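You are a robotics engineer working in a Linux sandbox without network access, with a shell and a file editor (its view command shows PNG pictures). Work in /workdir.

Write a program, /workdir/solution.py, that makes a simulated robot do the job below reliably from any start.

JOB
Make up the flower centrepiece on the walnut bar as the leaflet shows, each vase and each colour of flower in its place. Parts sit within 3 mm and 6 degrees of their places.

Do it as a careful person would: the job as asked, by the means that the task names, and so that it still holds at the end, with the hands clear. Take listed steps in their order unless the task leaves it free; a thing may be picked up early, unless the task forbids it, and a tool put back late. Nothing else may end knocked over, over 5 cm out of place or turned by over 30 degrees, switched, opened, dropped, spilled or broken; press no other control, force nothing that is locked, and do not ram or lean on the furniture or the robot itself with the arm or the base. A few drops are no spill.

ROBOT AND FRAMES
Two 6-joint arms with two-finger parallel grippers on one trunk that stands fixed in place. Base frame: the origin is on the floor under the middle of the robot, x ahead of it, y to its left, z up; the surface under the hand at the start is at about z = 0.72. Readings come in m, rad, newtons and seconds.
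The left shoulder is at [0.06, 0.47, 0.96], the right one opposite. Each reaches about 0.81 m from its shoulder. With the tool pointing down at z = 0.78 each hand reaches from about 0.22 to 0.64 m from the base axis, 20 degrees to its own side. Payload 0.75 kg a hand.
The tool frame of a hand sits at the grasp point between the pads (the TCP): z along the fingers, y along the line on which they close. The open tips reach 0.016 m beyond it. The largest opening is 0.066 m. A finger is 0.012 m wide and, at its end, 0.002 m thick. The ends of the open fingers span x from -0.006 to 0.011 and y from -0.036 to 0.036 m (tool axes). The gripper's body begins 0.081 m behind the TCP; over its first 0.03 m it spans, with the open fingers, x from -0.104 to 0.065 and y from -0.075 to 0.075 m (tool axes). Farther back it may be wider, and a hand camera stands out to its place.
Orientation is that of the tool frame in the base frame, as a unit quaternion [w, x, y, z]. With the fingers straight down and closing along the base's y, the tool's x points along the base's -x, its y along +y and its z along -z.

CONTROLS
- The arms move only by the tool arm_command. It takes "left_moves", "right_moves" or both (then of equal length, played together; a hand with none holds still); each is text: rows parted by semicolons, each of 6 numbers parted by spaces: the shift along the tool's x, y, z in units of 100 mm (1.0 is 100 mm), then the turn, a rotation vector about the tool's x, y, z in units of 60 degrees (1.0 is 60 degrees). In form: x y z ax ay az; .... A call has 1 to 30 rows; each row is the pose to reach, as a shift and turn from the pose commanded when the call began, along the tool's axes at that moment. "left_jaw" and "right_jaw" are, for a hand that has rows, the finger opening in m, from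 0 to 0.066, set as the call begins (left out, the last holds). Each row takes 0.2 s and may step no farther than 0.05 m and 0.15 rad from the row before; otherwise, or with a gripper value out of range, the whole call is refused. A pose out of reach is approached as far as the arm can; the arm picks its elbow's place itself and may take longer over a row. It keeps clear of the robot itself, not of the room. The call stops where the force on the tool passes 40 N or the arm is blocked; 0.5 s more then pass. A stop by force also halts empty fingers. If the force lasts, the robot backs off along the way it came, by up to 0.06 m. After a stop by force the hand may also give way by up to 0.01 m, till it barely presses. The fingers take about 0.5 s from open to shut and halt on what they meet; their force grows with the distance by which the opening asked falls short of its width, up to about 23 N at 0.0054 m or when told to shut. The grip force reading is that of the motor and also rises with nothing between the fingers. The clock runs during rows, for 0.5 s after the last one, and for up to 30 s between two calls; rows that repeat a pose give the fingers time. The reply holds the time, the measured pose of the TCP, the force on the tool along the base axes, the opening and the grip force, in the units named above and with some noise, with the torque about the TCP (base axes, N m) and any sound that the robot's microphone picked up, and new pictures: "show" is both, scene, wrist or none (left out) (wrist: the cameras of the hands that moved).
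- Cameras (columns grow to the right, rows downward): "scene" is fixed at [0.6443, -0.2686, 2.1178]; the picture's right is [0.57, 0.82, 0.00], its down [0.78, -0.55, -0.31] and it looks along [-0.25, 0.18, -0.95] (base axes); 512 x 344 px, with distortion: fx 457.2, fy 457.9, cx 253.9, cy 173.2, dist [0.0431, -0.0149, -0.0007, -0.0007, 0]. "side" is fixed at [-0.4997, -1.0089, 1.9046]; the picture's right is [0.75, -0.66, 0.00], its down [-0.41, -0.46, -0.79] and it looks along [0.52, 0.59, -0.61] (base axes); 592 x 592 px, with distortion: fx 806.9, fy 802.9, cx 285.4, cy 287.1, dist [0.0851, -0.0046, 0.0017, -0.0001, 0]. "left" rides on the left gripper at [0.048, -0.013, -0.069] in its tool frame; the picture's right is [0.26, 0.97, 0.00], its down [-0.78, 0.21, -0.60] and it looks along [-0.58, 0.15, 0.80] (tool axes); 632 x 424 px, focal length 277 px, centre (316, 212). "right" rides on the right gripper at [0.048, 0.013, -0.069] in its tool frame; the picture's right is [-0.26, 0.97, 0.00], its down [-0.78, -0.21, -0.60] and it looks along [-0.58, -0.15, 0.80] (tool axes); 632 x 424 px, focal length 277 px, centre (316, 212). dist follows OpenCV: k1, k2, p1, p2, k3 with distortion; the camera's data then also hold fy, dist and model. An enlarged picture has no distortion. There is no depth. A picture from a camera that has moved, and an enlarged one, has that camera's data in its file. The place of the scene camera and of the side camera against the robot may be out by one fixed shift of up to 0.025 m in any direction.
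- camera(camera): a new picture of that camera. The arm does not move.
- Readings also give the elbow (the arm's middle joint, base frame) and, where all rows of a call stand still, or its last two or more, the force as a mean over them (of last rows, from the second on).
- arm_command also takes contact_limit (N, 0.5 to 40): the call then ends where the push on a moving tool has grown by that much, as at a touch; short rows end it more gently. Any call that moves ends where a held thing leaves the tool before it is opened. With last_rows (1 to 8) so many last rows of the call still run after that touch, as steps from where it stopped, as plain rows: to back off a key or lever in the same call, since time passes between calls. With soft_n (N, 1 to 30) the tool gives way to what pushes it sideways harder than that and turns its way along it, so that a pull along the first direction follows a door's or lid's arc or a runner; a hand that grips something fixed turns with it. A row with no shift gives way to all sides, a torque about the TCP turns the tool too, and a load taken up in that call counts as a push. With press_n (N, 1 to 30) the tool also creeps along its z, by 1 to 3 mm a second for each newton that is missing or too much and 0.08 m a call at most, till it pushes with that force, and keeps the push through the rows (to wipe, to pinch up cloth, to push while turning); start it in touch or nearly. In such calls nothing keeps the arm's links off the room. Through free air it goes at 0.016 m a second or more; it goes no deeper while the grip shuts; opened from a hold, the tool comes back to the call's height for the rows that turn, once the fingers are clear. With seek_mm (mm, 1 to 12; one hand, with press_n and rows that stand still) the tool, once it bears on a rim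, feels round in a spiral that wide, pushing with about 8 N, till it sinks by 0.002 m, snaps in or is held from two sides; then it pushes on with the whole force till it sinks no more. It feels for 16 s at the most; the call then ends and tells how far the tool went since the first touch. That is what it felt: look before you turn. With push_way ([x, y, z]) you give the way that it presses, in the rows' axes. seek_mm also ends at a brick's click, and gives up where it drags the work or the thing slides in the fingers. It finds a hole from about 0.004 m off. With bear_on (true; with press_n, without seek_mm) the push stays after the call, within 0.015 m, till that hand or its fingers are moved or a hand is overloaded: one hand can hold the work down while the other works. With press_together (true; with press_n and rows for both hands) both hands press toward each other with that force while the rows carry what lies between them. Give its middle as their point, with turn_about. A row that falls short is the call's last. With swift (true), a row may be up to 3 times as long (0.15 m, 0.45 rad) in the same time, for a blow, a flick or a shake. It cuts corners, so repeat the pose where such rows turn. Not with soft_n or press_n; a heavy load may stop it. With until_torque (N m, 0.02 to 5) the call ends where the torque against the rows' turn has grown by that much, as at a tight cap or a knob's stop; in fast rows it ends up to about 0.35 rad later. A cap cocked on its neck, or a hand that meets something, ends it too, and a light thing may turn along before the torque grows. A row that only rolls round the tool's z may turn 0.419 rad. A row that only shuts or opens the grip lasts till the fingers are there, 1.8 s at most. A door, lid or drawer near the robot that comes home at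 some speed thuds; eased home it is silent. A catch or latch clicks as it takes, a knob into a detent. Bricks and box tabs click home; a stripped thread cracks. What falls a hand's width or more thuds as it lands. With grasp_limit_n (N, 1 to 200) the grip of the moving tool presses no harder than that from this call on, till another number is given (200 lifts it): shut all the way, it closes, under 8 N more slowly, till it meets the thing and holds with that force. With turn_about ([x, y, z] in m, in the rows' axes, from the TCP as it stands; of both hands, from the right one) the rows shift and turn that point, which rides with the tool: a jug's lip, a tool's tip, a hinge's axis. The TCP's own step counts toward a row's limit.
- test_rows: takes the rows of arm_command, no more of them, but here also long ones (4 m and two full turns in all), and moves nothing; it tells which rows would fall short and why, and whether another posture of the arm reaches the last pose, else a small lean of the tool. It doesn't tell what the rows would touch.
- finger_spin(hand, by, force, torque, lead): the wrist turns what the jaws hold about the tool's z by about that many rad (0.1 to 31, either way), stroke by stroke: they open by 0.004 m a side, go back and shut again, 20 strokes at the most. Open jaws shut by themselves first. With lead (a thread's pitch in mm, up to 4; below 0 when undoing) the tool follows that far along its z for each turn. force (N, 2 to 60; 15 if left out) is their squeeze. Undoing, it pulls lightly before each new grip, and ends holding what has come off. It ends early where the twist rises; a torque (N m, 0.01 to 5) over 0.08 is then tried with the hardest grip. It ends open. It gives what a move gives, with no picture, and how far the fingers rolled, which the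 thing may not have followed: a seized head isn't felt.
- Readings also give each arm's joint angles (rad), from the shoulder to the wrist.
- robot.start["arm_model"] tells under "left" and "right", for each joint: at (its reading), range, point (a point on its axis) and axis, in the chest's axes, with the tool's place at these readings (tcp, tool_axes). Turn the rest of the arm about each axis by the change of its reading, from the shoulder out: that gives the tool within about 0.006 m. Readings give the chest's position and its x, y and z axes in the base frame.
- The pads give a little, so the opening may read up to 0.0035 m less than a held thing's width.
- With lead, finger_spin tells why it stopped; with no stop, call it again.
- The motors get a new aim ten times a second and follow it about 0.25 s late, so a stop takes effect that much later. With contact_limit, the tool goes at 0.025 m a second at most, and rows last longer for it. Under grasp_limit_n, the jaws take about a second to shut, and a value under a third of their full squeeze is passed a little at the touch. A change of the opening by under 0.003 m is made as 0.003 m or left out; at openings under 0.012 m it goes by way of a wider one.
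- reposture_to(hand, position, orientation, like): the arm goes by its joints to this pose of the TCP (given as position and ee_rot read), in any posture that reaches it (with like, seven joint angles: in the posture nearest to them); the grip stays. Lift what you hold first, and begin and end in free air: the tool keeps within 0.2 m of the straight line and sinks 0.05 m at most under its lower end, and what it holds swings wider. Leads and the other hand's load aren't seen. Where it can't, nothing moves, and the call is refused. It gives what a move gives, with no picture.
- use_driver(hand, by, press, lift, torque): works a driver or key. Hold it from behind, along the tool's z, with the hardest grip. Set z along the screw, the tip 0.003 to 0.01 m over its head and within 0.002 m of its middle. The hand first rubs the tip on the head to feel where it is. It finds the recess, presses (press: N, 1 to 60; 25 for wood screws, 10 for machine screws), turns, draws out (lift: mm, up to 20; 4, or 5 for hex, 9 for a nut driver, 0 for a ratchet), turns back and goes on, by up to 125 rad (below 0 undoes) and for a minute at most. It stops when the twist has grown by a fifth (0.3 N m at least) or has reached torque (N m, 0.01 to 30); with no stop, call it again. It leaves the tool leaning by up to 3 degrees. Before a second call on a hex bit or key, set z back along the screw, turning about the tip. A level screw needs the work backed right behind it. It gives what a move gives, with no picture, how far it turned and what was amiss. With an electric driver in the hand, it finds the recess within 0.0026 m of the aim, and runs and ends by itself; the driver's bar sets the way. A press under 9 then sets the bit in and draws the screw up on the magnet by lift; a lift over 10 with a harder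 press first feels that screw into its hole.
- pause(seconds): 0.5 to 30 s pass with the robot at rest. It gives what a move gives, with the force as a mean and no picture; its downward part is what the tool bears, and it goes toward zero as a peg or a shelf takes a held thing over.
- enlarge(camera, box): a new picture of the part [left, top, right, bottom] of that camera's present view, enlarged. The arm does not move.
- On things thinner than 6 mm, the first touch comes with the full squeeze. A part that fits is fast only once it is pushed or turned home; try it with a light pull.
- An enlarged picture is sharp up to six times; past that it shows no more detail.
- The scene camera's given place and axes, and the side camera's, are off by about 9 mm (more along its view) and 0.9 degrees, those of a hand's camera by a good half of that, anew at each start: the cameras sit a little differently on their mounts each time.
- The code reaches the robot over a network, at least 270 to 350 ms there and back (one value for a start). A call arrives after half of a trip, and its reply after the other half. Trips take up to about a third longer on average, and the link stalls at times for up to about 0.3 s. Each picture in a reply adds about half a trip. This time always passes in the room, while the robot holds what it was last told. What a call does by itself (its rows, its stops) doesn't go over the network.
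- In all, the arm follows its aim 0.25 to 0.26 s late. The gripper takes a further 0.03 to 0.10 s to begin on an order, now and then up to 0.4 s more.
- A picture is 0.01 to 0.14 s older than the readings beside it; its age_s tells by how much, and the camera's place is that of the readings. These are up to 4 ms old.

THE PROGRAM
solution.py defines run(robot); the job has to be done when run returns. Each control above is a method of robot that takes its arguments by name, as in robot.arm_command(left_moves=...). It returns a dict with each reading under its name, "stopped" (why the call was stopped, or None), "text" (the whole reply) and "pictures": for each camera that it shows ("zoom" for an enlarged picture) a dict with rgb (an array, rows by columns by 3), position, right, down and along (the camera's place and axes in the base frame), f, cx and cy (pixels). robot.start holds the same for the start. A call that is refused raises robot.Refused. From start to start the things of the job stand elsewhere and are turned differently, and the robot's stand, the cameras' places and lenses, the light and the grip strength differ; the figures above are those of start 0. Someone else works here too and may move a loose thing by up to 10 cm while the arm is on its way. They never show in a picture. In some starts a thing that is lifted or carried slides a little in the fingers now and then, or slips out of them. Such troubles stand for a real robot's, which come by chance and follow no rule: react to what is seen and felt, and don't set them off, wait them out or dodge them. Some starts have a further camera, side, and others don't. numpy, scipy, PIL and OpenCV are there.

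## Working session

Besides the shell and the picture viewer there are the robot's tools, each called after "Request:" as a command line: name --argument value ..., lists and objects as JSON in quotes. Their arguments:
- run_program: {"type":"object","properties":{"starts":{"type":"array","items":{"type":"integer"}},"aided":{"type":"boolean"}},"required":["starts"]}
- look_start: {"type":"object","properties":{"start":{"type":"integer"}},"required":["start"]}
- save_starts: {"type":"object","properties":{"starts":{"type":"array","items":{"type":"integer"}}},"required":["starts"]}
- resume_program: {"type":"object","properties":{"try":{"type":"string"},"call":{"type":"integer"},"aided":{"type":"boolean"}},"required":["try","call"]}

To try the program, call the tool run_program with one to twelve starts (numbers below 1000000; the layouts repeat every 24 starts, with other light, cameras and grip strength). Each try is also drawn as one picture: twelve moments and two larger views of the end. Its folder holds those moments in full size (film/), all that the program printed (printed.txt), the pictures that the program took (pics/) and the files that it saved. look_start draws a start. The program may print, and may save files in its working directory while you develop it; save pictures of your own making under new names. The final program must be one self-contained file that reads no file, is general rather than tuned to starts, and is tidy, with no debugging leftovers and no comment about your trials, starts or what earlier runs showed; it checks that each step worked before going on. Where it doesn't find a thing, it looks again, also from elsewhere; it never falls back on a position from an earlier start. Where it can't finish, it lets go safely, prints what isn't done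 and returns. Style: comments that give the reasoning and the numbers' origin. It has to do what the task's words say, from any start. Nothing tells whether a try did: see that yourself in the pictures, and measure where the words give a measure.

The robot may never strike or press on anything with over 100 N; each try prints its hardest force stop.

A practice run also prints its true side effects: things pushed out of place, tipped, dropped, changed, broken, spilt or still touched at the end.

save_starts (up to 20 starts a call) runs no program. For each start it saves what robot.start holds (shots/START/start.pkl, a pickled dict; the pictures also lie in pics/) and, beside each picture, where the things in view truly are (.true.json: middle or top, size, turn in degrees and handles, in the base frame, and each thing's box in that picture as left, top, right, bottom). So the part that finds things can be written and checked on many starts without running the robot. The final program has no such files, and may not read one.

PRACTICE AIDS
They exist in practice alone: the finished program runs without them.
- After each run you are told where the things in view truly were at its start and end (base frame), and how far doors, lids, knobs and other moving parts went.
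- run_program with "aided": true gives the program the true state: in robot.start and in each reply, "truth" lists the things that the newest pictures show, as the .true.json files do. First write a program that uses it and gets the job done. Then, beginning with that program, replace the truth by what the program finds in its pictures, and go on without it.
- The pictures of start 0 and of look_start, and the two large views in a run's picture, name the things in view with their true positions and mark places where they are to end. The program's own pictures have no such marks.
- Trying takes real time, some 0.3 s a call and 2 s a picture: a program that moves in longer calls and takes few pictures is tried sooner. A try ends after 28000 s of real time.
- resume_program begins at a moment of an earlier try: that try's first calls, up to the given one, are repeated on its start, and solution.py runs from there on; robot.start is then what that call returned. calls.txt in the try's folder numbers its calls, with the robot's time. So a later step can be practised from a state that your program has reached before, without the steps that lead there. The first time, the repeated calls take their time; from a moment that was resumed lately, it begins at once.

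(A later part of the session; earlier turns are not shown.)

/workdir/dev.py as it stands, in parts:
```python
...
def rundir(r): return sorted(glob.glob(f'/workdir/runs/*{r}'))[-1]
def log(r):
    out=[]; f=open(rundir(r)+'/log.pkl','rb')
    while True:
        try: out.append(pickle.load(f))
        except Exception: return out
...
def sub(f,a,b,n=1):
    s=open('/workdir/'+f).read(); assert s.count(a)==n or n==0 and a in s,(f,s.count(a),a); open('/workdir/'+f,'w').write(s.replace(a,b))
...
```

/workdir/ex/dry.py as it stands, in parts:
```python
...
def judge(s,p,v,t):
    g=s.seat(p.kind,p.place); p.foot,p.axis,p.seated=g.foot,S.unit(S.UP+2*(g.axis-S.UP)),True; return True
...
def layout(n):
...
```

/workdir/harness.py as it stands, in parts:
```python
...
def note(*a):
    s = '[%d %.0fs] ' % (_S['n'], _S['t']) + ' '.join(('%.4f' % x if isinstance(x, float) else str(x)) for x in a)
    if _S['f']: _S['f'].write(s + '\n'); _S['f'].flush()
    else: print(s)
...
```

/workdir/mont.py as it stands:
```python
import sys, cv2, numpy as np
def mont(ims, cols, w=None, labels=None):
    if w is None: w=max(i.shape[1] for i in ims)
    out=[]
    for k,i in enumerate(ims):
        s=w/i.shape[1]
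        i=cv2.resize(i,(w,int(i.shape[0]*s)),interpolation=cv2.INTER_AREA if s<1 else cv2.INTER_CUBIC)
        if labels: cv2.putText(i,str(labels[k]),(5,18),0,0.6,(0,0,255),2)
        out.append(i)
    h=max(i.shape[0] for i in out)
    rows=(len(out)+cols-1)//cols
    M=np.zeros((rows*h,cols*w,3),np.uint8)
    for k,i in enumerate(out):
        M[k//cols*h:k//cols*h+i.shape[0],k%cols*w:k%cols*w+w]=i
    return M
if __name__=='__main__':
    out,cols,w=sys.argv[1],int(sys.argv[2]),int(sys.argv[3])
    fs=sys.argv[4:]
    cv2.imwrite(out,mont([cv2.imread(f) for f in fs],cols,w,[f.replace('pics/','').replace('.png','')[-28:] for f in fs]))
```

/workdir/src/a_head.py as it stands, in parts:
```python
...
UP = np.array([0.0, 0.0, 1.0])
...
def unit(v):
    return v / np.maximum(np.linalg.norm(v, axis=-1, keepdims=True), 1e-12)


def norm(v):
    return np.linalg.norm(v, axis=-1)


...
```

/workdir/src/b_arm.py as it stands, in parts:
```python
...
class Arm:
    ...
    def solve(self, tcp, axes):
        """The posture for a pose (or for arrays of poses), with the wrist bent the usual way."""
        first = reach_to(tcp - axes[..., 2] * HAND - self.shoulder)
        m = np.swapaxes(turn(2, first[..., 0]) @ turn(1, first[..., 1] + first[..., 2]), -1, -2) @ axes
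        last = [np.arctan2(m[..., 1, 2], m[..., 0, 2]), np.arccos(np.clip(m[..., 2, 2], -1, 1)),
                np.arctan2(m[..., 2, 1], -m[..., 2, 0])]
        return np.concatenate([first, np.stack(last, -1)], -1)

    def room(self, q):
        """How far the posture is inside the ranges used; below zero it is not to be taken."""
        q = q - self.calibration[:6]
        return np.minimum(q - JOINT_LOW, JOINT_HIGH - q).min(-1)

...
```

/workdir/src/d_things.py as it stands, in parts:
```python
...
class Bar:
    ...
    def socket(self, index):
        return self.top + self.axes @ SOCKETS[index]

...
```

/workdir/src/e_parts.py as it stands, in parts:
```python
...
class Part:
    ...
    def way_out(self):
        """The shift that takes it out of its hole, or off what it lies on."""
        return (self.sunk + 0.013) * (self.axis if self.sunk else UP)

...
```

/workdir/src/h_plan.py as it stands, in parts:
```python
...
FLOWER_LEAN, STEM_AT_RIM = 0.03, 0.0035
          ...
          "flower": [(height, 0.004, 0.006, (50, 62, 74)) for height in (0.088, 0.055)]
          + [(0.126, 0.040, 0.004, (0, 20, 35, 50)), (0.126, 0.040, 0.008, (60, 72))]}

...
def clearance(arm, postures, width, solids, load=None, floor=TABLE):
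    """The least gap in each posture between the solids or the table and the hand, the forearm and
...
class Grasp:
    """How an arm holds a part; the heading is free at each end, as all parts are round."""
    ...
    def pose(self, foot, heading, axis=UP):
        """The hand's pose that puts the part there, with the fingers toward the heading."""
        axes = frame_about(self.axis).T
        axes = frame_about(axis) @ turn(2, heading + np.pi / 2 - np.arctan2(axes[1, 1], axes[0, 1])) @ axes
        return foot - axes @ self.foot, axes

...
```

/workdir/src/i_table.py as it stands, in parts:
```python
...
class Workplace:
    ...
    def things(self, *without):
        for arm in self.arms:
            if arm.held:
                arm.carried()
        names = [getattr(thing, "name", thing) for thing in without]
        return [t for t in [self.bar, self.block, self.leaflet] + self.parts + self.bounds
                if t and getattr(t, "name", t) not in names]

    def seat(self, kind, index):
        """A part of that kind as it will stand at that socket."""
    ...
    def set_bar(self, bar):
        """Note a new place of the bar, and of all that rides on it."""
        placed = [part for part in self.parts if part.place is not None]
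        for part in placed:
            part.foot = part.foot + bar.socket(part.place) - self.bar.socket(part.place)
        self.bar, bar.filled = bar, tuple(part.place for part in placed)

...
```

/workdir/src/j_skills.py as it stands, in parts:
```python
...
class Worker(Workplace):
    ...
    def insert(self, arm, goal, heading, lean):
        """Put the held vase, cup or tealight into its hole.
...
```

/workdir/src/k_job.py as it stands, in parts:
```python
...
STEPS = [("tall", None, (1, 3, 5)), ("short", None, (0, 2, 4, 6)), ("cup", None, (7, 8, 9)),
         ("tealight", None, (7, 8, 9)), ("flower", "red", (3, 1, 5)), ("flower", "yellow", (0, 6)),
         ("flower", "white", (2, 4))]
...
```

```bash
cd /workdir && cat src/k_job.py harness.py dev.py build.py ex/dry.py ex/sum.py
```

```text
# ------------------------------------------------------------------------------------- the job

# The leaflet's steps: the kind of part, its colour, and the sockets that it goes to.
STEPS = [("tall", None, (1, 3, 5)), ("short", None, (0, 2, 4, 6)), ("cup", None, (7, 8, 9)),
         ("tealight", None, (7, 8, 9)), ("flower", "red", (3, 1, 5)), ("flower", "yellow", (0, 6)),
         ("flower", "white", (2, 4))]
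# The tilt in degrees at which a part is set anew.  The job allows 6, but a flower's foot creeps, so
# that its tilt grows by a twentieth in 100 s.
FRESH_TILT, LAST_TILT = 4.4, 5.4
Option = collections.namedtuple("Option", "merit grasp heading lean")


class Job(Worker):
    def __init__(self, robot):
        super().__init__(robot)
        self.table = None  # an outline within which there surely is table
        self.blame = collections.Counter()  # for the part at hand: what has been tried in vain
        self.trying = None

    def prepare(self):
        for arm in self.arms:
            arm.settle_at(arm.parked())
        bar = spot_bar(self.camera.look())
        if bar is None:
            raise Setback("the bar is not to be seen")
        self.bar = calibrate(self.arms, bar)
        self.camera.calibrate(self.bar)
        self.survey()
        # The table's edges are not known, but it surely lies between the things that stand on it.
        corners = [self.bar.top + self.bar.axes @ (BAR_HALF * [x, y, 0]) for x in (-1, 1) for y in (-1, 1)]
        feet = [part.foot + part.radius * out for part in self.parts for out in ring(8)]
        self.table = cv2.convexHull(np.array(corners + feet, np.float32)[:, :2].copy())

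    def holder(self):
        return next((arm for arm in self.arms if arm.held), None)

    def find_bar(self):
        """Check from above that the bar is where it was; if it is not, look for it all over."""
        for anywhere in (False, True):
            bar = spot_bar(self.camera.look(), self.bar.filled) if anywhere else self.bar
            if bar:
                self.set_bar(bar)
                view = self.camera.look(bar.top, 0.34)
                sight = Sight(lambda x: (view, bar.moved(x)), range(3), self.hidden_from(view, bar))
                x, _ = fit([sight], np.zeros(3), [0.005, 0.005, 0.02], WIDE)
                agreed, shown = sight.agreement(x)
                note("find_bar" if not anywhere else "NB bar moved", agreed, shown, (1000 * x).round(1))  #DBG
                if agreed > 0.6 * shown:
                    if anywhere or norm(x * [1, 1, 0.15]) > 0.002:  # else the hands' measurement is better
                        self.set_bar(bar.moved(x))
                    return
        raise Setback("the bar is not to be seen")

    def survey(self):
        """Look at the table from above with both arms out of the way."""
        self.park(*self.arms)
        self.find_bar()
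        known = [part for part in self.parts if part.place is not None] + [arm.held for arm in self.arms if arm.held]
        loose = [part.top for part in self.parts if part not in known]
        for points in [loose] * bool(loose) + [None]:
            view = self.camera.overview(self.bar, points)
            self.block = spot_block(view, self.bar) or self.block
            self.leaflet = self.leaflet or spot_leaflet(view, self.bar)
            self.parts = known + spot_parts(view, self.bar, self.block, known)
            if len(self.parts) == 20:
                break
        note("survey", points is None, len(self.parts), dict(collections.Counter(p.colour or p.kind for p in self.parts if p.place is None)))  #DBG
        self.view = view  #DBG

    def options(self, part, grasps, leaving, *without):
        """The ways of taking a part, or of leaving it there, the best first."""
        holder = self.holder()
        if holder and part is holder.held:
            return [Option(1.0, grasp, None, 0.0) for grasp in grasps if grasp is holder.grasp]
        solids = self.things(part, holder and holder.held, *without)
        lean = 0.0
        if leaving and part.place is not None:
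            lean, depth = LEAN[part.kind], LOWERED[part.kind]
            part = part.at(part.foot + (part.sunk - depth) * UP, part.axis)
            part.sunk = depth
        found = []
        for grasp in grasps:
            # Leaning inward needs less reach, but the part drops in less surely.
            for sign, worth in ((1, 1.0), (-1, 0.6))[:1 + bool(lean)]:
                merit, heading = grasp.best_heading(part, grasp.release if leaving else grasp.opening, solids, sign * lean)
                if merit > 0:
                    worth *= grasp.worth * 0.75 ** self.blame[grasp.name]
                    if grasp.by_stem and leaving and part.place is not None:
                        worth *= 0.55  # pads that leave a stem often flick it over
                    found.append(Option(worth * merit, grasp, heading, sign * lean))
                if merit > 0.6:
                    break
        return sorted(found, key=lambda option: -option.merit)

    def grasps(self, kind):
        """The grasps to be had at once: the one that a hand has on the part, or else all."""
        holder = self.holder()
        return [holder.grasp] if holder else [grasp for arm in self.arms for grasp in grasps_for(arm, kind)]

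    def pair_up(self, parts, leavings):
        """The best part to take with a grasp that also suits one of the ways of leaving it."""
        best = (0, None, None, None)
        for leaving in leavings:
            for part in parts:
                if leaving.merit > best[0] + 0.03:
                    for taking in self.options(part, [leaving.grasp], False):
                        merit = min(leaving.merit, taking.merit + 0.1)
                        if merit > best[0]:
                            best = (merit, part, taking, leaving)
        return best

    def free_spots(self, part):
        """Places on the table that both arms reach, the roomiest and nearest first."""
        spots = grid(*workplace(self.bar, 0.01), [TABLE])
        spots = spots[[cv2.pointPolygonTest(self.table, tuple(spot[:2]), True) > 0.004 for spot in spots]]
        room = nearest(self.things(), spots + 0.008 * UP) - part.radius
        far = np.max([norm((spots - arm.shoulder)[:, :2]) for arm in self.arms], 0)
        merit = np.where(room > 0.012, np.minimum(room, 0.045) - 0.3 * far, -np.inf)
        while merit.max() > -np.inf:
            spot = spots[merit.argmax()]
            yield Part(part.kind, spot)
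            merit[norm(spots - spot) < 0.025] = -np.inf

    def by_table(self, parts, leavings):
        """A first leg to a place on the table from where one of the leavings can be reached."""
        best = (0, None, None, None, None)
        for spot in itertools.islice(self.free_spots(parts[0]), 8):
            second = self.pair_up([spot], leavings)[0]
            if second > best[0]:
                first = self.pair_up(parts, self.options(spot, self.grasps(spot.kind), True))
                if min(first[0], second) > best[0]:
                    best = (min(first[0], second),) + first[1:] + (spot,)
            if best[0] > 0.8 * min(leavings[0].merit, 0.8):
                break
        return best

    def meeting(self, giving, taking):
        """Where between the arms, and with which heading of the giver, a flower is best passed."""
        best, solids = (0, None, None), self.things(giving.arm.held)
        for spot in grid([0.36, 0.44, 0.29], [0], [0.80, 0.86]):
            flower = Part("flower", spot)
            if nearest(solids, part_points(flower)).min() > 0.025:
                merit, heading = giving.best_heading(flower, giving.release, solids)
                if merit > best[0]:
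                    giver = giving.solids(flower, heading)
                    merit = min(merit, taking.best_heading(flower, taking.opening, solids + giver)[0])
                    best = max(best, (merit, spot, heading), key=lambda m: m[0])
            if best[0] > 0.6:
                break
        return best

    def by_hand(self, parts, leavings):
        """A first grasp on a flower, from which the other hand can take it for one of the leavings."""
        pairs = [(min(leaving.merit, taking.merit + 0.1), part, taking, leaving)
                 for part in parts for taking in self.options(part, self.grasps("flower"), False)
                 for leaving in leavings if taking.grasp.arm is not leaving.grasp.arm
                 and abs(taking.grasp.height - leaving.grasp.height) > 0.025]
        best, met = (0, None, None, None, None, None), {}
        for merit, part, taking, leaving in sorted(pairs, key=lambda p: -p[0]):
            key = taking.grasp.name, leaving.grasp.name
            if merit > best[0] + 0.05 and key not in met and len(met) < 16:
                met[key], spot, heading = self.meeting(taking.grasp, leaving.grasp)
                if met[key] > 0 and min(merit, met[key] + 0.1) > best[0]:
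                    best = (min(merit, met[key] + 0.1), part, taking, leaving, spot, heading)
        return best

    def advance(self, kind, colour, index):
        """One move toward filling that socket: take a part, pass it on, or put it in."""
        snap("advance", self, kind, colour, index)  #DBG
        goal, holder = self.seat(kind, index), self.holder()
        alike = [part for part in self.parts if (part.kind, part.colour) == (kind, colour)]
        askew = [part for part in alike if part.place == index]
        parts = [holder.held] if holder else askew or [part for part in alike if part.place is None]
        if not parts:
            raise Setback("no %s is to be seen" % kind)
        leavings = self.options(goal, [grasp for arm in self.arms for grasp in grasps_for(arm, kind)], True, *askew)
        direct = self.pair_up(parts, self.options(goal, [holder.grasp], True) if holder else leavings)
        relay = (0,)
        if leavings and direct[0] < 0.6 * leavings[0].merit:
            relay = (self.by_hand if kind == "flower" else self.by_table)(parts, leavings)
        plan = direct if direct[0] >= 0.7 ** (1 + self.blame["relay"]) * relay[0] else relay
        merit, part, taking, leaving = plan[:4]
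        note("=== plan", kind, colour, index, "held" if holder else "free", leavings and leavings[0].merit, "direct", direct[0], "relay", relay[0])  #DBG
        if merit == 0:
            raise Setback("no way to bring a %s to socket %d" % (kind, index))
        self.trying = taking.grasp.name
        if not holder:
            self.take(part, taking.grasp, taking.heading)
        elif plan is direct:
            self.put_in(holder, goal, leaving)
        else:
            if kind == "flower":
                self.hand_over(holder, *plan[4:], leaving.grasp)
            else:
                self.stand_down(holder, plan[4], leaving.heading)
            self.blame["relay"] += 1

    def put_in(self, arm, goal, leaving):
        part = arm.held
        if part.kind == "flower":
            self.plant(arm, goal, leaving.heading)
        else:
            self.insert(arm, goal, leaving.heading, leaving.lean)
        self.let_go(arm)
        part.place, part.sunk = goal.place, goal.sunk
        self.set_bar(self.bar)
        if not self.judge(part, self.both_views(arm, goal), FRESH_TILT):
            self.confirm([part], FRESH_TILT)
        if not part.seated:
            raise Setback("the %s does not sit right" % part.kind)

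    def confirm(self, parts, most_tilt):
        """Inspect placed parts, the doubtful ones again from elsewhere.  What still cannot be made
        out is not at its place; it is forgotten, and the next survey looks for it."""
        for part in self.inspect(parts, most_tilt):
            self.setbacks += 1
            if self.inspect([part], most_tilt):
                note("NB gone", part.kind, part.place)  #DBG
                part.seated = False
                self.parts.remove(part)
                self.set_bar(self.bar)

    def to_do(self):
        done = [(part.kind, part.place) for part in self.parts if part.seated]
        return [(kind, colour, index) for kind, colour, places in STEPS for index in places if (kind, index) not in done]

    def recover(self):
        """Forget a part that has left the fingers; the next survey looks for it."""
        for arm in self.arms:
            if arm.held and not self.fits(arm):
                note("NB lost", arm.held.kind, arm.carried().foot.round(3), arm.width)  #DBG
                if not self.other(arm).held:
                    self.parts.remove(arm.held)
                arm.held = None

    def fill(self, step):
        """Work at one socket until it is filled, or raise the last setback."""
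        self.blame.clear()
        self.setbacks, upset = 0, False
        for _ in range(60):
            try:
                if upset or not self.holder():
                    self.survey()
                upset, self.trying = False, None
                if step in self.to_do():
                    self.advance(*step)
            except Replan:
                note("REPLAN")  #DBG
            except (Setback, self.robot.Refused) as setback:
                note("SETBACK", setback)  #DBG
                self.blame[self.trying] += 1
                self.recover()
                self.setbacks, upset = self.setbacks + 1, True
                if self.setbacks > 8:
                    raise
            if step not in self.to_do():
                return
        raise Setback("the %s keeps sliding in the fingers" % step[0])

    def work(self):
        self.prepare()
        dump(self)  #DBG
        for _ in range(5):
            while self.to_do():
                self.fill(self.to_do()[0])
            note("NB inspect")  #DBG
            self.park(*self.arms)
            self.setbacks = 0
            self.confirm(list(self.parts), LAST_TILT)
            if not self.to_do():
                break


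def run(robot):
    job = Job(robot)
    try:
        job.work()
    except (Setback, robot.Refused) as setback:
        print("Given up:", setback)
    job.park(*job.arms)
    print("left", len(job.to_do()))


# ---- development harness (not part of the final program) ----
import pickle as _pk, time as _tm, traceback as _tb
np.set_printoptions(precision=4, suppress=True, linewidth=200)
_S = {'n': 0, 'f': None, 't': 0, 'pics': {}, 'snaps': None}
def note(*a):
    s = '[%d %.0fs] ' % (_S['n'], _S['t']) + ' '.join(('%.4f' % x if isinstance(x, float) else str(x)) for x in a)
    if _S['f']: _S['f'].write(s + '\n'); _S['f'].flush()
    else: print(s)
def _pack(r):
    d = dict(r); d['pictures'] = {c: dict(p, rgb=cv2.imencode('.png', np.asarray(p['rgb']), [cv2.IMWRITE_PNG_COMPRESSION, 1])[1]) for c, p in (r.get('pictures') or {}).items()}
    return d
class _Logged:
    def __init__(s, robot):
        s.r = robot; s.start = robot.start; s.Refused = robot.Refused; s.f = open('log.pkl', 'wb'); _pk.dump(('start', {}, _pack(s.start)), s.f)
    def __getattr__(s, name):
        def call(**k):
            _S['n'] += 1
            try: r = getattr(s.r, name)(**k)
            except s.Refused as e:
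                _pk.dump((name, k, {'refused': str(e)}), s.f); s.f.flush(); note('REFUSED', name, e); raise
            _S['pics'].update({id(p['rgb']): (_S['n'], c, p['rgb'].shape) for c, p in (r.get('pictures') or {}).items()})
            _S['t'] = r.get('time', _S['t']); _pk.dump((name, k, _pack(r)), s.f); s.f.flush(); return r
        return call
_run = run
def run(robot):
    _S['f'] = open('notes.txt', 'w'); _S['snaps'] = open('snaps.pkl', 'wb'); t0 = _tm.time()
    try: _run(_Logged(robot))
    except Exception:
        note(_tb.format_exc()); print('CRASH', _tb.format_exc()[-300:])
    note('END real %.0f s cpu %.0f s' % (_tm.time() - t0, _tm.process_time()))
def dump(job):
    v = job.view; d = dict(v.__dict__, smooth=None, rgb=np.clip(v.rgb, 0, 255).astype(np.uint8))
    _pk.dump((d, job.bar.place, [a.calibration for a in job.arms], job.camera.correction), open('ov.pkl', 'wb'))
import io as _io
class _Out(_pk.Pickler):
    def persistent_id(s, o):
        if isinstance(o, type) and globals().get(o.__name__) is o and o.__module__ not in ('builtins',) and not o.__module__.startswith(('scipy', 'numpy')): return ('cls', o.__name__)
        if isinstance(o, _Logged): return ('robot',)
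        if isinstance(o, np.ndarray) and o.ndim == 3 and o.size > 50000:
            k = _S['pics'].get(id(o))
            return ('img',) + (k[:2] if k and o.dtype == np.uint8 else (None, None))
class _In(_pk.Unpickler):
    robot = None; images = None
    def persistent_load(s, k):
        if k[0] == 'cls': return globals()[k[1]]
        if k[0] == 'robot': return s.robot
        return s.images(*k[1:]) if s.images and k[1] is not None else np.zeros((424, 632, 3), np.uint8)
def snap(tag, *a):
    if not _S['snaps']: return
    b = _io.BytesIO(); _Out(b).dump(a); _pk.dump((_S['n'], tag, b.getvalue()), _S['snaps']); _S['snaps'].flush()
def unsnap(b, robot=None, images=None):
    u = _In(_io.BytesIO(b)); u.robot, u.images = robot, images; return u.load()
"""offline helpers: S=code() current sources; log(run); replay(run, upto)"""
import glob,pickle,cv2,numpy as np,types,sys,os
from mont import mont
def code(path=None,extra=None):
    src=open(path).read() if path else ''.join(open(f).read() for f in sorted(glob.glob('/workdir/src/[a-y]_*.py')))+(open(extra).read() if extra else '')+open('/workdir/harness.py').read()
    m=types.ModuleType('sol'); sys.modules['sol']=m; open('/tmp/sol_%d.py'%os.getpid(),'w').write(src); exec(compile(src,'/tmp/sol_%d.py'%os.getpid(),'exec'),m.__dict__); return m
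def rundir(r): return sorted(glob.glob(f'/workdir/runs/*{r}'))[-1]
def log(r):
    out=[]; f=open(rundir(r)+'/log.pkl','rb')
    while True:
        try: out.append(pickle.load(f))
        except Exception: return out
def unpack(r):
    d=dict(r); d['pictures']={c:dict(p,rgb=cv2.imdecode(p['rgb'],1)) for c,p in r.get('pictures',{}).items()}; return d
class Halt(BaseException): pass
class Replay:
    class Refused(Exception): pass
    def __init__(s,L,S,upto=10**9): s.L=L; s.i=0; s.start=unpack(L[0][2]); s.upto=upto; s.S=S
    def __getattr__(s,name):
        def call(**k):
            if s.i>=s.upto or s.i+1>=len(s.L): raise Halt()
            s.i+=1; n,a,r=s.L[s.i]; s.S._S['n']=s.i
            if n!=name: print('DIVERGED at',s.i,n,name); raise Halt()
            if 'refused' in r: raise s.Refused(r['refused'])
            return unpack(r)
        return call
def save(ims,cols,w=None,f='/workdir/v/m.png',labels=None):
    cv2.imwrite(f,mont([np.ascontiguousarray(np.clip(i,0,255).astype(np.uint8)[:,:,::-1]) for i in ims],cols,w,labels))
def draw(sight,x,im=None,k=1):
    view,thing=sight.model(x); im=cv2.resize(view.rgb,None,fx=k,fy=k,interpolation=cv2.INTER_CUBIC) if im is None else im
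    px=view.project(thing.outline(view.eye).points); good=np.zeros(len(px),bool); good[np.where(sight.used)[0][abs(sight.misses(x))<1]]=True
    for p,g in zip(px[sight.shown],good[sight.shown]): cv2.circle(im,tuple(np.round((p+.5)*k-.5).astype(int)),max(1,k//2+(k>3)*int(view.focal[0]>400)),(0,255,0) if g else (255,0,255),-1)
    return im
def snaps(r):
    out=[]; f=open(rundir(r)+'/snaps.pkl','rb')
    while True:
        try: out.append(pickle.load(f))
        except Exception: return out
def restore(S,L,b):
    a=S.unsnap(b,None,lambda n,c:cv2.imdecode(L[n][2]['pictures'][c]['rgb'],1))
    for p in a[0].parts+[x for x in a if isinstance(x,S.Part)]:
        p.radius,p.height,p.mouth,p.chamfer=S.SHAPES[p.kind]; p.__dict__.setdefault('seated',p.place is not None)
    for x in a:
        for v in (x if isinstance(x,list) else [x]):
            if isinstance(v,S.View): v.smooth=cv2.GaussianBlur(v.rgb.astype(np.float32),(0,0),.7)
    return a
def sub(f,a,b,n=1):
    s=open('/workdir/'+f).read(); assert s.count(a)==n or n==0 and a in s,(f,s.count(a),a); open('/workdir/'+f,'w').write(s.replace(a,b))
def crops(S,part,views,Z,size=(600,460),raw=False):
    sights,x=S._S['last']; ims=[]
    for i,v in enumerate(views):
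        k=4; im=cv2.resize(v.rgb,None,fx=k,fy=k,interpolation=cv2.INTER_CUBIC)
        if not raw:
            for sg in sights[i::len(views)]: im=draw(sg,x,im,k)
        c=v.project(part.foot+part.axis*(part.height+part.sunk)/2)*k; h=Z*v.scale(part.middle)*k/2; g=size[1]/2/h
        im=cv2.warpAffine(im,np.array([[g,0,size[0]/2-g*c[0]],[0,g,size[1]/2-g*c[1]]]),size,flags=cv2.INTER_AREA)
        ims.append(im[::-1,::-1] if v.axes[2,1]>0 else im)
    return ims
import glob,sys,re
src=''.join(open(f).read() for f in sorted(glob.glob('/workdir/src/[a-y]_*.py')))
mode=sys.argv[1] if len(sys.argv)>1 else 'dev'
if mode=='final':
    src=''.join(l for l in src.splitlines(True) if not l.rstrip().endswith('#DBG'))
else:
    if len(sys.argv)>2: src+=open(sys.argv[2]).read()
    src+=open('/workdir/harness.py').read()
compile(src,'solution.py','exec')
open('/workdir/solution.py','w').write(src); print(len(src.splitlines()),'lines')
"""planner + travel dry run on saved overviews (no robot)"""
import sys; sys.path.insert(0,'/workdir')
import dev,numpy as np,pickle,glob,cv2,time,os,traceback
S=dev.code(); V=int(os.environ.get('V',0)); N=[]
def note(*a):
    N.append(a)
    if V: print(*[round(x,3) if isinstance(x,float) else x for x in a])
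S.note=note
class R: Refused=KeyError
def send(s,aims,jaw=None,**k):
    if jaw is not None: s.jaw=s.width=jaw
def follow(s,path,free=True,jaw=None):
    S.apart=min(S.apart,S.clearance(s,np.array(path),s.width,S.arm_solids(S.J.other(s)),floor=0).min())
    s.joints=path[-1]-s.calibration[:6]; S.rows+=len(path); send(s,0,jaw)
S.Arm.follow=follow; S.Arm.send=send; S.Arm.look=lambda *a:None; S.rows=0
S.Job.locate=lambda *a:None
def cg(s,arm,socket=None):
    p=arm.carried()
    if p.kind=='tealight' and p.sunk: p.foot=s.seat(p.kind,socket).foot; arm.hold(p)
S.Job.check_grip=cg
def fits(arm): arm.width=arm.grasp.thickness; return True
def judge(s,p,v,t):
    g=s.seat(p.kind,p.place); p.foot,p.axis,p.seated=g.foot,S.unit(S.UP+2*(g.axis-S.UP)),True; return True
S.Job.fits=staticmethod(fits); S.Job.judge=judge
def layout(n):
    fs=[f for f in sorted(glob.glob('/workdir/runs/*/ov.pkl')) if int(f.split('start')[1].split('/')[0])%24==n]
    if not fs: return None
    d,b,cal,_=pickle.load(open(fs[-1],'rb')); v=S.View.__new__(S.View); v.__dict__=d; v.smooth=cv2.GaussianBlur(v.rgb.astype(np.float32),(0,0),.7)
    r=R(); r.start=dev.log(fs[-1].split('/')[-2])[0][2]; J=S.J=S.Job(r); S.apart=1; S.Job.find_bar=lambda s:None
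    for a,c in zip(J.arms,cal): a.calibration=c; a.joints=a.parked()-c[:6]; a.settle_at=lambda q:None
    J.camera.look=lambda *a:None; J.camera.calibrate=lambda b:None; J.camera.overview=lambda *a:v; J.find_bar=lambda:None
    S.spot_bar=lambda *a:S.Bar(*b); S.calibrate=lambda a,b:b
    J.prepare(); J.survey=lambda:J.park(*J.arms); return J
if __name__=='__main__':
  for n in map(int,sys.argv[1:]):
    S.rows=0; J=layout(n); t=time.time(); out=[]
    if J is None: continue
    while J.to_do():
        step=J.to_do()[0]; N.clear(); ok=True
        try: J.fill(step)
        except S.Setback: ok=False
        sb=['{%s}'%a[1] for a in N if a[0]=='SETBACK']
        if not ok:
            out.append('\n   %s%d FAIL %s'%(step[0][:2],step[2],sb[0]))
            p=[a.held for a in J.arms if a.held] or [p for p in J.parts if (p.kind,p.colour,p.place)==(step[0],step[1],None)]
            for a in J.arms: a.held=None; a.joints=a.parked()-a.calibration[:6]
            if not p: break
            p=p[0]; p.place=step[2]; judge(J,p,0,0); J.set_bar(J.bar); continue
        pl=[a for a in N if a[0]=='=== plan']; ins=[a for a in N if a[0]=='insert'][-1]; worst=min(a[3] for a in N if a[0]=='way')
        g=J.arms[ins[3]=='right'].grasp.name
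        out.append('%s%d:%s%s%d%s%s%s%s'%(step[0][:2],step[2],'>'*sum(a[0]=='stood' for a in N)+'h'*sum(a[0]=='hand over' for a in N),ins[3][0].upper(),10*pl[-1][7],'-'*bool(ins[4]<0),'s'*bool(step[0]=='flower' and g[1]<.1),'!'*bool(worst<-.003),''.join(sb)))
    N.clear(); J.park(*J.arms); J.confirm(list(J.parts),5); out.append(str([(a[1][0],round(a[2],2),a[3],a[4].round().tolist()) for a in N if a[0]=='watch'])+' apart %.3f'%S.apart)
    print(n,J.bar.place.round(2),'%ds %d rows'%(time.time()-t,S.rows),' '.join(out),flush=True)
import sys,glob,re,math
for d in sorted(glob.glob('/workdir/runs/%s*'%sys.argv[1])):
    o=[]; t=open(d+'/notes.txt').read().splitlines()
    for l in t:
        m=re.match(r'\[(\d+) (\d+)s\] (.*)',l)
        if not m: continue
        n,x=m[1],m[3]; w=x.split()
        if w[0]=='inserted': o.append('%s%s'%(w[1][:2],w[2])+('x%d@%s'%(int(w[3])+1,n) if w[3]!='0' else ''))
        elif w[0]=='stood': o.append('>')
        elif w[0]=='hand': o.append('H')
        elif w[0]=='REPLAN': o.append('R@'+n)
        elif w[0]=='NB': o.append('<%s@%s>'%(x[3:60],n))
        elif w[0]=='SETBACK': o.append('{%s@%s}'%(x[8:70],n))
        elif w[0]=='Traceback': o.append('CRASH '+t[-3][:80])
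        elif w[0]=='END' and w[1]!='real':
            v=[float(f) for f in re.findall(r'-?\d+\.\d*',x)]; tilt=math.hypot(v[3],v[4])
            if w[1]=='flower': o.append('%.1fd'%tilt)
            if max(abs(v[0]),abs(v[1]),abs(v[2]))>1.5+.5*(w[1]=='flower') or tilt>2.5+3*(w[1]=='flower') or v[5]<.6: o.append('(%s@%s)'%(' '.join('%g'%round(f,1) for f in v),n))
        elif w[0]=='END': o.append('| %ss sim, %s real'%(m[2],w[2]))
    print(d.split('_')[-1],' '.join(o))
```

```bash
cd /workdir && cat > ex/d5.py <<'E'
import sys; sys.path.insert(0,'/workdir'); sys.path.insert(0,'/workdir/ex')
import dry,numpy as np
S=dry.S
for n in map(int,sys.argv[1:]):
    J=dry.layout(n)
    for kind,col,pl in S.STEPS[:-1]:
        for i in pl:
            p=[p for p in J.parts if (p.kind,p.colour,p.place)==(kind,col,None)][0]; p.place=i; dry.judge(J,p,0,0); p.sunk=J.seat(kind,i).sunk
    J.set_bar(J.bar)
    for idx in (2,4):
      g=J.seat('flower',idx)
      for arm in J.arms:
        for pitch in (0,20,60,72,80,88):
          for beyond in (0.008,0.011):
            gr=S.Grasp(arm,.126,.040,beyond,pitch); solids=J.things()
            H=np.radians(np.arange(-180,180,4)); tcp,axes=gr.pose(g.foot,H,g.axis)
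            back,rise=-S.BACK_OFF*axes[...,2],g.way_out()
            st=[(tcp+s,axes) for s in (0,.4*back,back,rise/2,rise,back+.025*S.UP,back+.05*S.UP)]
            q=np.array([arm.solve(*s) for s in st]); room=arm.room(q[:5]).min(0)
            gaps=np.array([S.clearance(arm,q[k],gr.thickness if k in (3,4) else gr.release,solids) for k in range(7)])
            sc=np.where(room>0,gaps.min(0),-1); b=sc.argmax()
            if sc[b]>-1: print(n,idx,arm.side,pitch,beyond,'head',np.degrees(H[b]-J.bar.place[2]-np.pi/2).round(),'room %.2f'%room[b],(gaps[:,b]*1000).round(1))
E
OMP_NUM_THREADS=1 python3 ex/d5.py 3 7 20
```

```text
3 2 left 60 0.008 head 1.0 room 0.23 [-2.6  6.5 25.8  5.9 31.3 32.3 46.5]
3 2 left 60 0.011 head 1.0 room 0.23 [-1.2  7.9 28.   6.7 33.2 34.9 49.2]
3 2 left 72 0.008 head 1.0 room 0.19 [ 2.1  9.8 30.   4.9 28.  32.8 42.4]
3 2 left 72 0.011 head 1.0 room 0.19 [ 2.4 11.3 32.5  6.2 29.3 35.4 45. ]
3 2 left 80 0.008 head 1.0 room 0.14 [ 4.8 12.4 32.7  4.5 25.2 33.4 39.7]
3 2 left 80 0.011 head 1.0 room 0.15 [ 5.6 13.9 35.2  5.9 26.5 36.1 42.3]
3 2 left 88 0.008 head 1.0 room 0.08 [ 7.7 15.1 11.   4.2 21.5 23.6 37.1]
3 2 left 88 0.011 head 1.0 room 0.09 [ 8.2 16.4  8.   5.3 23.  22.1 39.8]
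3 2 right 60 0.008 head 1.0 room 0.30 [-2.6  6.5 25.8  5.9 31.3 32.3 46.5]
3 2 right 60 0.011 head 1.0 room 0.31 [-1.2  7.9 28.   6.7 33.2 34.9 49.2]
3 2 right 72 0.008 head 1.0 room 0.26 [ 2.1  9.8 30.   4.9 28.  32.8 42.4]
3 2 right 72 0.011 head 1.0 room 0.27 [ 2.4 11.3 32.5  6.2 29.3 35.4 45. ]
3 2 right 80 0.008 head 1.0 room 0.22 [ 4.8 12.4 32.7  4.5 25.2 33.4 39.7]
3 2 right 80 0.011 head 1.0 room 0.22 [ 5.6 13.9 35.2  5.9 26.5 36.1 42.3]
3 2 right 88 0.008 head 1.0 room 0.16 [ 7.7 15.1 11.   4.2 21.5 23.6 37.1]
3 2 right 88 0.011 head 1.0 room 0.17 [ 8.2 16.4  8.   5.3 23.  22.1 39.8]
3 4 left 60 0.008 head -23.0 room 0.04 [-6.9 -5.8  8.6 -4.3 30.4 16.1 36.2]
3 4 left 60 0.011 head -43.0 room 0.04 [-6.5 -6.7 -5.1 -4.5 32.2  9.3 34.3]
3 4 left 72 0.008 head -43.0 room 0.03 [-7.3 -6.7 -3.4 -5.5 24.4 -1.7 23.1]
3 4 left 72 0.011 head -19.0 room 0.02 [-6.   0.1 17.5 -2.2 26.8 21.  33.4]
3 4 left 80 0.008 head -23.0 room 0.03 [-5.4  1.3 15.1 -5.5 19.6 15.5 24.4]
3 4 left 80 0.011 head -23.0 room 0.05 [-5.8  3.1 17.1 -4.6 20.5 17.9 26.5]
3 4 left 88 0.008 head -27.0 room 0.02 [-0.9  6.  17.  -6.3 11.3 12.5 17.4]
3 4 left 88 0.011 head -27.0 room 0.03 [-0.9  6.6 18.6 -6.6 12.7 14.9 19.4]
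3 4 right 20 0.008 head 93.0 room 0.17 [ 3.2  7.5 18.4 18.6 43.1 36.7 59.9]
3 4 right 20 0.011 head 93.0 room 0.16 [ 3.5  7.8 19.2 19.8 45.9 38.9 62.4]
3 4 right 60 0.008 head 1.0 room 0.50 [-2.6  6.5 25.8  5.9 31.3 32.3 46.5]
3 4 right 60 0.011 head 1.0 room 0.51 [-1.2  7.9 28.   6.7 33.2 34.9 49.2]
3 4 right 72 0.008 head 1.0 room 0.49 [ 2.1  9.8 30.   4.9 28.  32.8 42.4]
3 4 right 72 0.011 head 1.0 room 0.49 [ 2.4 11.3 32.5  6.2 29.3 35.4 45. ]
3 4 right 80 0.008 head 1.0 room 0.32 [ 4.8 12.4 32.7  4.5 25.2 33.4 39.7]
3 4 right 80 0.011 head 1.0 room 0.32 [ 5.6 13.9 35.2  5.9 26.5 36.1 42.3]
3 4 right 88 0.008 head 1.0 room 0.21 [ 7.7 15.1 16.7  4.2 21.5 27.3 37.1]
3 4 right 88 0.011 head 1.0 room 0.21 [ 8.2 16.4 13.7  5.3 23.  25.4 39.8]
7 2 left 60 0.008 head -1.0 room 0.15 [-3.   6.2 25.4  5.7 31.2 31.9 46.2]
7 2 left 60 0.011 head -1.0 room 0.16 [-1.2  7.6 27.6  6.6 33.1 34.6 48.9]
7 2 left 72 0.008 head -1.0 room 0.15 [ 1.6  9.5 29.5  4.7 27.9 32.4 42. ]
7 2 left 72 0.011 head -1.0 room 0.16 [ 2.2 10.9 32.   6.1 29.2 35.  44.7]
7 2 left 80 0.008 head -1.0 room 0.12 [ 4.7 12.1 32.3  4.3 25.  33.  39.3]
7 2 left 80 0.011 head -1.0 room 0.13 [ 5.3 13.6 34.7  5.7 26.3 35.6 41.9]
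7 2 left 88 0.008 head -1.0 room 0.06 [ 7.5 14.8 35.3  4.1 21.2 33.9 36.7]
7 2 left 88 0.011 head -1.0 room 0.07 [ 8.2 16.2 37.8  5.1 22.8 36.6 39.3]
7 2 right 60 0.008 head 47.0 room 0.02 [-5.7 -7.1 -7.1 -5.9 30.9  8.  32.9]
7 2 right 60 0.011 head 43.0 room 0.08 [-6.5 -6.7 -5.1 -4.6 32.2  9.3 34.3]
7 2 right 72 0.008 head 43.0 room 0.04 [-7.3 -6.7 -3.4 -5.5 24.4 -1.3 23.2]
7 2 right 72 0.011 head 43.0 room 0.04 [-6.5 -5.8 -1.6 -6.3 25.3  0.8 24.4]
7 2 right 80 0.008 head 27.0 room 0.02 [-5.5  0.7 12.5 -6.5 18.7 12.7 22.4]
7 2 right 80 0.011 head 31.0 room 0.06 [-6.   0.2 11.1 -6.  19.  11.5 22. ]
7 2 right 88 0.008 head 39.0 room 0.05 [-5.5  2.4 10.8 -6.5  8.4  2.4 10.8]
7 2 right 88 0.011 head 31.0 room 0.01 [-1.   5.8 16.4 -7.5 11.4 11.8 16.9]
7 4 left 72 0.011 head -25.0 room 0.01 [-6.9 -2.  12.2 -5.3 26.2 15.9 30. ]
7 4 left 80 0.011 head -41.0 room 0.00 [-6.3 -4.6  3.7 -6.2 17.9  1.8 17.7]
7 4 right 60 0.008 head -1.0 room 0.16 [-3.   6.2 25.4  5.7 31.2 31.9 46.2]
7 4 right 60 0.011 head -1.0 room 0.17 [-1.2  7.6 27.6  6.6 33.1 34.6 48.9]
7 4 right 72 0.008 head -1.0 room 0.14 [ 1.6  9.5 29.5  4.7 27.9 32.4 42. ]
7 4 right 72 0.011 head -1.0 room 0.15 [ 2.2 10.9 32.   6.1 29.2 35.  44.7]
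7 4 right 80 0.008 head -1.0 room 0.10 [ 4.7 12.1 32.3  4.3 25.  33.  39.3]
7 4 right 80 0.011 head -1.0 room 0.11 [ 5.3 13.6 34.7  5.7 26.3 35.6 41.9]
7 4 right 88 0.008 head -1.0 room 0.04 [ 7.5 14.8 35.3  4.1 21.2 33.9 36.7]
7 4 right 88 0.011 head -1.0 room 0.05 [ 8.2 16.2 37.8  5.1 22.8 36.6 39.3]
20 2 left 20 0.008 head -93.0 room 0.16 [ 2.8  7.9 18.3 18.5 43.  36.6 59.8]
20 2 left 20 0.011 head -93.0 room 0.16 [ 3.8  7.8 19.1 19.6 45.8 38.8 62.3]
20 2 left 60 0.008 head -1.0 room 0.46 [-3.   6.2 25.4  5.7 31.2 31.9 46.2]
20 2 left 60 0.011 head -1.0 room 0.46 [-1.2  7.6 27.6  6.6 33.1 34.5 48.9]
20 2 left 72 0.008 head -1.0 room 0.40 [ 1.6  9.5 29.5  4.7 27.9 32.3 42. ]
20 2 left 72 0.011 head -1.0 room 0.41 [ 2.2 10.9 32.   6.1 29.2 35.  44.6]
20 2 left 80 0.008 head -1.0 room 0.35 [ 4.7 12.1 20.8  4.3 25.  33.  39.3]
20 2 left 80 0.011 head -1.0 room 0.35 [ 5.3 13.6 20.8  5.6 26.3 35.6 41.9]
20 2 left 88 0.008 head -97.0 room 0.19 [-7.3 -7.1 -6.2 -5.3 -2.  -7.2  0.4]
20 2 left 88 0.011 head -85.0 room 0.29 [-7.2 -6.5 -5.4 -4.7  0.7 -7.2  2.2]
20 2 right 60 0.008 head -1.0 room 0.21 [-3.   6.2 25.4  5.7 31.2 31.9 46.2]
20 2 right 60 0.011 head -1.0 room 0.22 [-1.2  7.6 27.6  6.6 33.1 34.5 48.9]
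20 2 right 72 0.008 head -1.0 room 0.17 [ 1.6  9.5 29.5  4.7 27.9 32.3 42. ]
20 2 right 72 0.011 head -1.0 room 0.18 [ 2.2 10.9 32.   6.1 29.2 35.  44.6]
20 2 right 80 0.008 head -1.0 room 0.12 [ 4.7 12.1 20.8  4.3 25.  33.  39.3]
20 2 right 80 0.011 head -1.0 room 0.13 [ 5.3 13.6 20.8  5.6 26.3 35.6 41.9]
20 2 right 88 0.008 head 39.0 room 0.04 [-5.5  2.4  0.2 -6.5  8.4  2.4 10.8]
20 2 right 88 0.011 head 39.0 room 0.04 [-5.5  2.4 -2.2 -7.7 10.2  4.7 12.1]
20 4 left 60 0.008 head -1.0 room 0.11 [-3.   6.2 25.4  5.7 31.2 31.9 46.2]
20 4 left 60 0.011 head -1.0 room 0.12 [-1.2  7.6 27.6  6.6 33.1 34.5 48.9]
20 4 left 72 0.008 head -1.0 room 0.09 [ 1.6  9.5 29.5  4.7 27.9 32.3 42. ]
20 4 left 72 0.011 head -1.0 room 0.09 [ 2.2 10.9 32.   6.1 29.2 35.  44.6]
20 4 left 80 0.008 head -1.0 room 0.05 [ 4.7 12.1 19.9  4.3 25.  33.  39.3]
20 4 left 80 0.011 head -1.0 room 0.05 [ 5.3 13.6 20.   5.6 26.3 35.6 41.9]
20 4 left 88 0.008 head -33.0 room 0.08 [-5.1  2.6 -4.4 -6.9 10.6  7.  13.4]
20 4 left 88 0.011 head -33.0 room 0.07 [-2.1  3.8 -6.9 -7.6 10.9  9.3 15. ]
20 4 right 20 0.008 head 91.0 room 0.48 [ 2.1  5.9 17.3 17.8 43.6 36.1 59.6]
20 4 right 20 0.011 head 95.0 room 0.47 [ 2.9  7.  18.6 19.1 45.5 38.5 62.1]
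20 4 right 60 0.008 head -1.0 room 0.52 [-3.   6.2 25.4  5.7 31.2 31.9 46.2]
20 4 right 60 0.011 head -1.0 room 0.53 [-1.2  7.6 27.6  6.6 33.1 34.5 48.9]
20 4 right 72 0.008 head -1.0 room 0.46 [ 1.6  9.5 29.5  4.7 27.9 32.3 42. ]
20 4 right 72 0.011 head -1.0 room 0.46 [ 2.2 10.9 32.   6.1 29.2 35.  44.6]
20 4 right 80 0.008 head -1.0 room 0.40 [ 4.7 12.1 19.9  4.3 25.  33.  39.3]
20 4 right 80 0.011 head -1.0 room 0.40 [ 5.3 13.6 20.   5.6 26.3 35.6 41.9]
20 4 right 88 0.008 head 103.0 room 0.24 [-7.6 -6.9 -6.6 -5.  -2.1 -7.3  0.9]
20 4 right 88 0.011 head 103.0 room 0.24 [-7.5 -6.9 -6.5 -5.1  0.9 -7.2  2.9]
```

```bash
cd /workdir && python3 - <<'E'
from dev import sub
sub('src/h_plan.py','(0.126, 0.040, 0.008, (60, 72))]','(0.126, 0.040, 0.009, (62, 72, 80))]')
sub('src/i_table.py','''        if kind == "flower":
            part.axis = unit(UP + FLOWER_LEAN * self.bar.axes[:, 1])''','''        if kind == "flower":  # tall ones lean back and short ones forward, which leaves room for the fingers
            part.axis = unit(UP + (1 if index % 2 else -1) * FLOWER_LEAN * self.bar.axes[:, 1])''')
E
(OMP_NUM_THREADS=1 python3 ex/dry.py 3 7 & OMP_NUM_THREADS=1 python3 ex/dry.py 20 9; wait)
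```

```text
3 [ 0.49 -0.05 -1.52] 120s 4721 rows ta1:L10 ta3:L6 ta5:>R10 sh0:L9 sh2:L5 sh4:>R7 sh6:>R9 cu7:L8 cu8:R8 cu9:R8 te7:L7 te8:L5 te9:>R7 fl3:R10 fl1:R9 fl5:R10 fl0:hL8 fl6:R10 fl2:R6 fl4:R7 [('l', np.float64(0.27), np.float64(0.33), [-12.0, 28.0]), ('r', np.float64(-0.12), np.float64(0.26), [19.0, 28.0])] apart 0.011
20 [ 0.44 -0.02 -1.62] 127s 4386 rows ta1:L10 ta3:L9 ta5:>R10 sh0:L9 sh2:L6 sh4:>R7 sh6:>R9 cu7:L8 cu8:R8 cu9:R8 te7:L7 te8:R7 te9:L5 fl3:R10 fl1:R9 fl5:R10 fl0:hL8 fl6:R10 fl2:R5! fl4:R7 [('l', np.float64(0.35), np.float64(0.33), [-8.0, 28.0]), ('r', np.float64(-0.18), np.float64(0.26), [-20.0, 36.0])] apart 0.010
7 [ 0.59 -0.03 -1.76] 86s 4933 rows ta1:L6 ta3:L4 ta5:>R9 sh0:L6 sh2:L4 sh4:>R4 sh6:>R9 cu7:L6 cu8:R6 cu9:R8 te7:L6 te8:L4 te9:>R7 fl3:R9 fl1:hL9 fl5:R10 fl0:hL8 fl6:R10 fl2:hL5 fl4:R5 [('l', np.float64(0.38), np.float64(0.33), [-11.0, 28.0]), ('r', np.float64(-0.15), np.float64(0.26), [-21.0, 36.0])] apart 0.010
9 [ 0.56  0.03 -1.53] 97s 4784 rows ta1:L10 ta3:L7 ta5:>R8 sh0:L9 sh2:L6 sh4:>R4 sh6:>R7 cu7:L8 cu8:L6 cu9:R8 te7:L7 te8:L6 te9:>R7 fl3:R7 fl1:hL10 fl5:R10 fl0:hL9 fl6:R10 fl2:hL6! fl4:R5 [('l', np.float64(0.27), np.float64(0.26), [-13.0, 28.0]), ('r', np.float64(-0.15), np.float64(0.26), [11.0, 28.0])] apart 0.007
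```

```bash
cd /workdir && cat ex/t9.py; ls runs | tail -5; ls runs/$(ls runs | tail -1); python3 - <<'E'
import dev
L=dev.log(dev.rundir('024*start*').split('/')[-1]) if False else None
import glob
r=sorted(glob.glob('/workdir/runs/020*'))[0]
L=dev.log(r.split('/')[-1])
t=[x[2]['truth'] for x in L if 'truth' in x[2]]
print(len(t)); 
for a in t[0][:22]: print(a)
E
```

```text
def run(robot):
    job = Job(robot)
    job.prepare()
    dump(job)
    def truth():
        r = robot.camera(camera="scene")
        note("NB truth", [t["tilt"] for t in r["truth"] if "chrys" in t["name"] and t["centre"][2] > 0.803])
    for step in [("tall", None, 1), ("short", None, 4), ("short", None, 0), ("flower", "red", 1), ("flower", "yellow", 0), ("flower", "white", 4), ("cup", None, 7), ("tealight", None, 7), ("cup", None, 8), ("tealight", None, 8)]:
        job.fill(step)
        if step[0] == "flower":
            job.park(*job.arms)
            truth()
    job.park(*job.arms)
    truth()
023_start3
023_start5
024_start16
024_start20
024_start3
calls.txt
film
film.png
log.pkl
notes.txt
ov.pkl
pics
printed.txt
snaps.pkl
solution.py
655
{'name': 'walnut bar', 'centre': [0.502, -0.041, 0.735], 'size': [0.37, 0.12, 0.03], 'yaw': -98.0, 'tilt': 0, 'foot_top_z': [0.72, 0.75]}
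{'name': 'short bud vase', 'centre': [0.448, 0.365, 0.757], 'size': [0.026, 0.026, 0.075], 'yaw': -94.0, 'tilt': 0, 'foot_top_z': [0.72, 0.795]}
{'name': 'chrysanthemum', 'centre': [0.32, -0.316, 0.795], 'size': [0.042, 0.042, 0.134], 'yaw': -82.0, 'tilt': 3, 'foot_top_z': [0.727, 0.864]}
{'name': 'tall bud vase', 'centre': [0.402, 0.277, 0.772], 'size': [0.026, 0.026, 0.105], 'yaw': -72.0, 'tilt': 0, 'foot_top_z': [0.72, 0.825]}
{'name': 'chrysanthemum', 'centre': [0.385, -0.366, 0.795], 'size': [0.042, 0.042, 0.134], 'yaw': -82.0, 'tilt': 3, 'foot_top_z': [0.727, 0.864]}
{'name': 'short bud vase', 'centre': [0.336, 0.366, 0.757], 'size': [0.026, 0.026, 0.075], 'yaw': -90.0, 'tilt': 0, 'foot_top_z': [0.72, 0.795]}
{'name': 'chrysanthemum', 'centre': [0.264, -0.324, 0.795], 'size': [0.042, 0.042, 0.134], 'yaw': -82.0, 'tilt': 3, 'foot_top_z': [0.727, 0.864]}
{'name': 'tall bud vase', 'centre': [0.459, 0.267, 0.772], 'size': [0.026, 0.026, 0.105], 'yaw': -73.0, 'tilt': 0, 'foot_top_z': [0.72, 0.825]}
{'name': 'chrysanthemum', 'centre': [0.272, -0.382, 0.795], 'size': [0.042, 0.042, 0.134], 'yaw': -82.0, 'tilt': 3, 'foot_top_z': [0.727, 0.864]}
{'name': 'short bud vase', 'centre': [0.57, 0.239, 0.757], 'size': [0.026, 0.026, 0.075], 'yaw': -108.0, 'tilt': 0, 'foot_top_z': [0.72, 0.795]}
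{'name': 'chrysanthemum', 'centre': [0.441, -0.357, 0.795], 'size': [0.042, 0.042, 0.134], 'yaw': -82.0, 'tilt': 3, 'foot_top_z': [0.727, 0.864]}
{'name': 'tall bud vase', 'centre': [0.513, 0.221, 0.772], 'size': [0.026, 0.026, 0.105], 'yaw': -85.0, 'tilt': 0, 'foot_top_z': [0.72, 0.825]}
{'name': 'chrysanthemum', 'centre': [0.433, -0.3, 0.795], 'size': [0.042, 0.042, 0.134], 'yaw': -82.0, 'tilt': 3, 'foot_top_z': [0.727, 0.864]}
{'name': 'short bud vase', 'centre': [0.414, 0.204, 0.757], 'size': [0.026, 0.026, 0.075], 'yaw': -109.0, 'tilt': 0, 'foot_top_z': [0.72, 0.795]}
{'name': 'chrysanthemum', 'centre': [0.328, -0.374, 0.795], 'size': [0.042, 0.042, 0.134], 'yaw': -82.0, 'tilt': 3, 'foot_top_z': [0.727, 0.864]}
{'name': 'candle cup', 'centre': [0.285, 0.032, 0.737], 'size': [0.046, 0.046, 0.035], 'yaw': -119.0, 'tilt': 0, 'foot_top_z': [0.72, 0.755]}
```

```bash
cd /workdir && python3 - <<'E'
from dev import sub
sub('harness.py','''    note('END real''','''    if 'truth' in robot.start:
        T = robot.camera(camera='scene')['truth']; b = [t for t in T if 'bar' in t['name']]
        if b:
            B = Bar(*b[0]['centre'][:2], np.radians(b[0]['yaw'])); o = []
            for t in T:
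                if t is not b[0]:
                    c = np.array(t['centre']); d = [norm((c - B.socket(i))[:2]) for i in range(10)]; i = int(np.argmin(d))
                    if 'chrys' in t['name'] or d[i] > .003 or t['tilt'] > 2: o.append('%s%d:%.0f/%d' % (t['name'][:2], i, 1000 * d[i], t['tilt']))
            note('TRUTH', len(T), ' '.join(sorted(o)))
    note('END real''')
sub('ex/sum.py',"        elif w[0]=='Traceback'","        elif w[0]=='TRUTH': o.append('\\n   '+x)\n        elif w[0]=='Traceback'")
E
python3 build.py dev
```

```text
2058 lines
```

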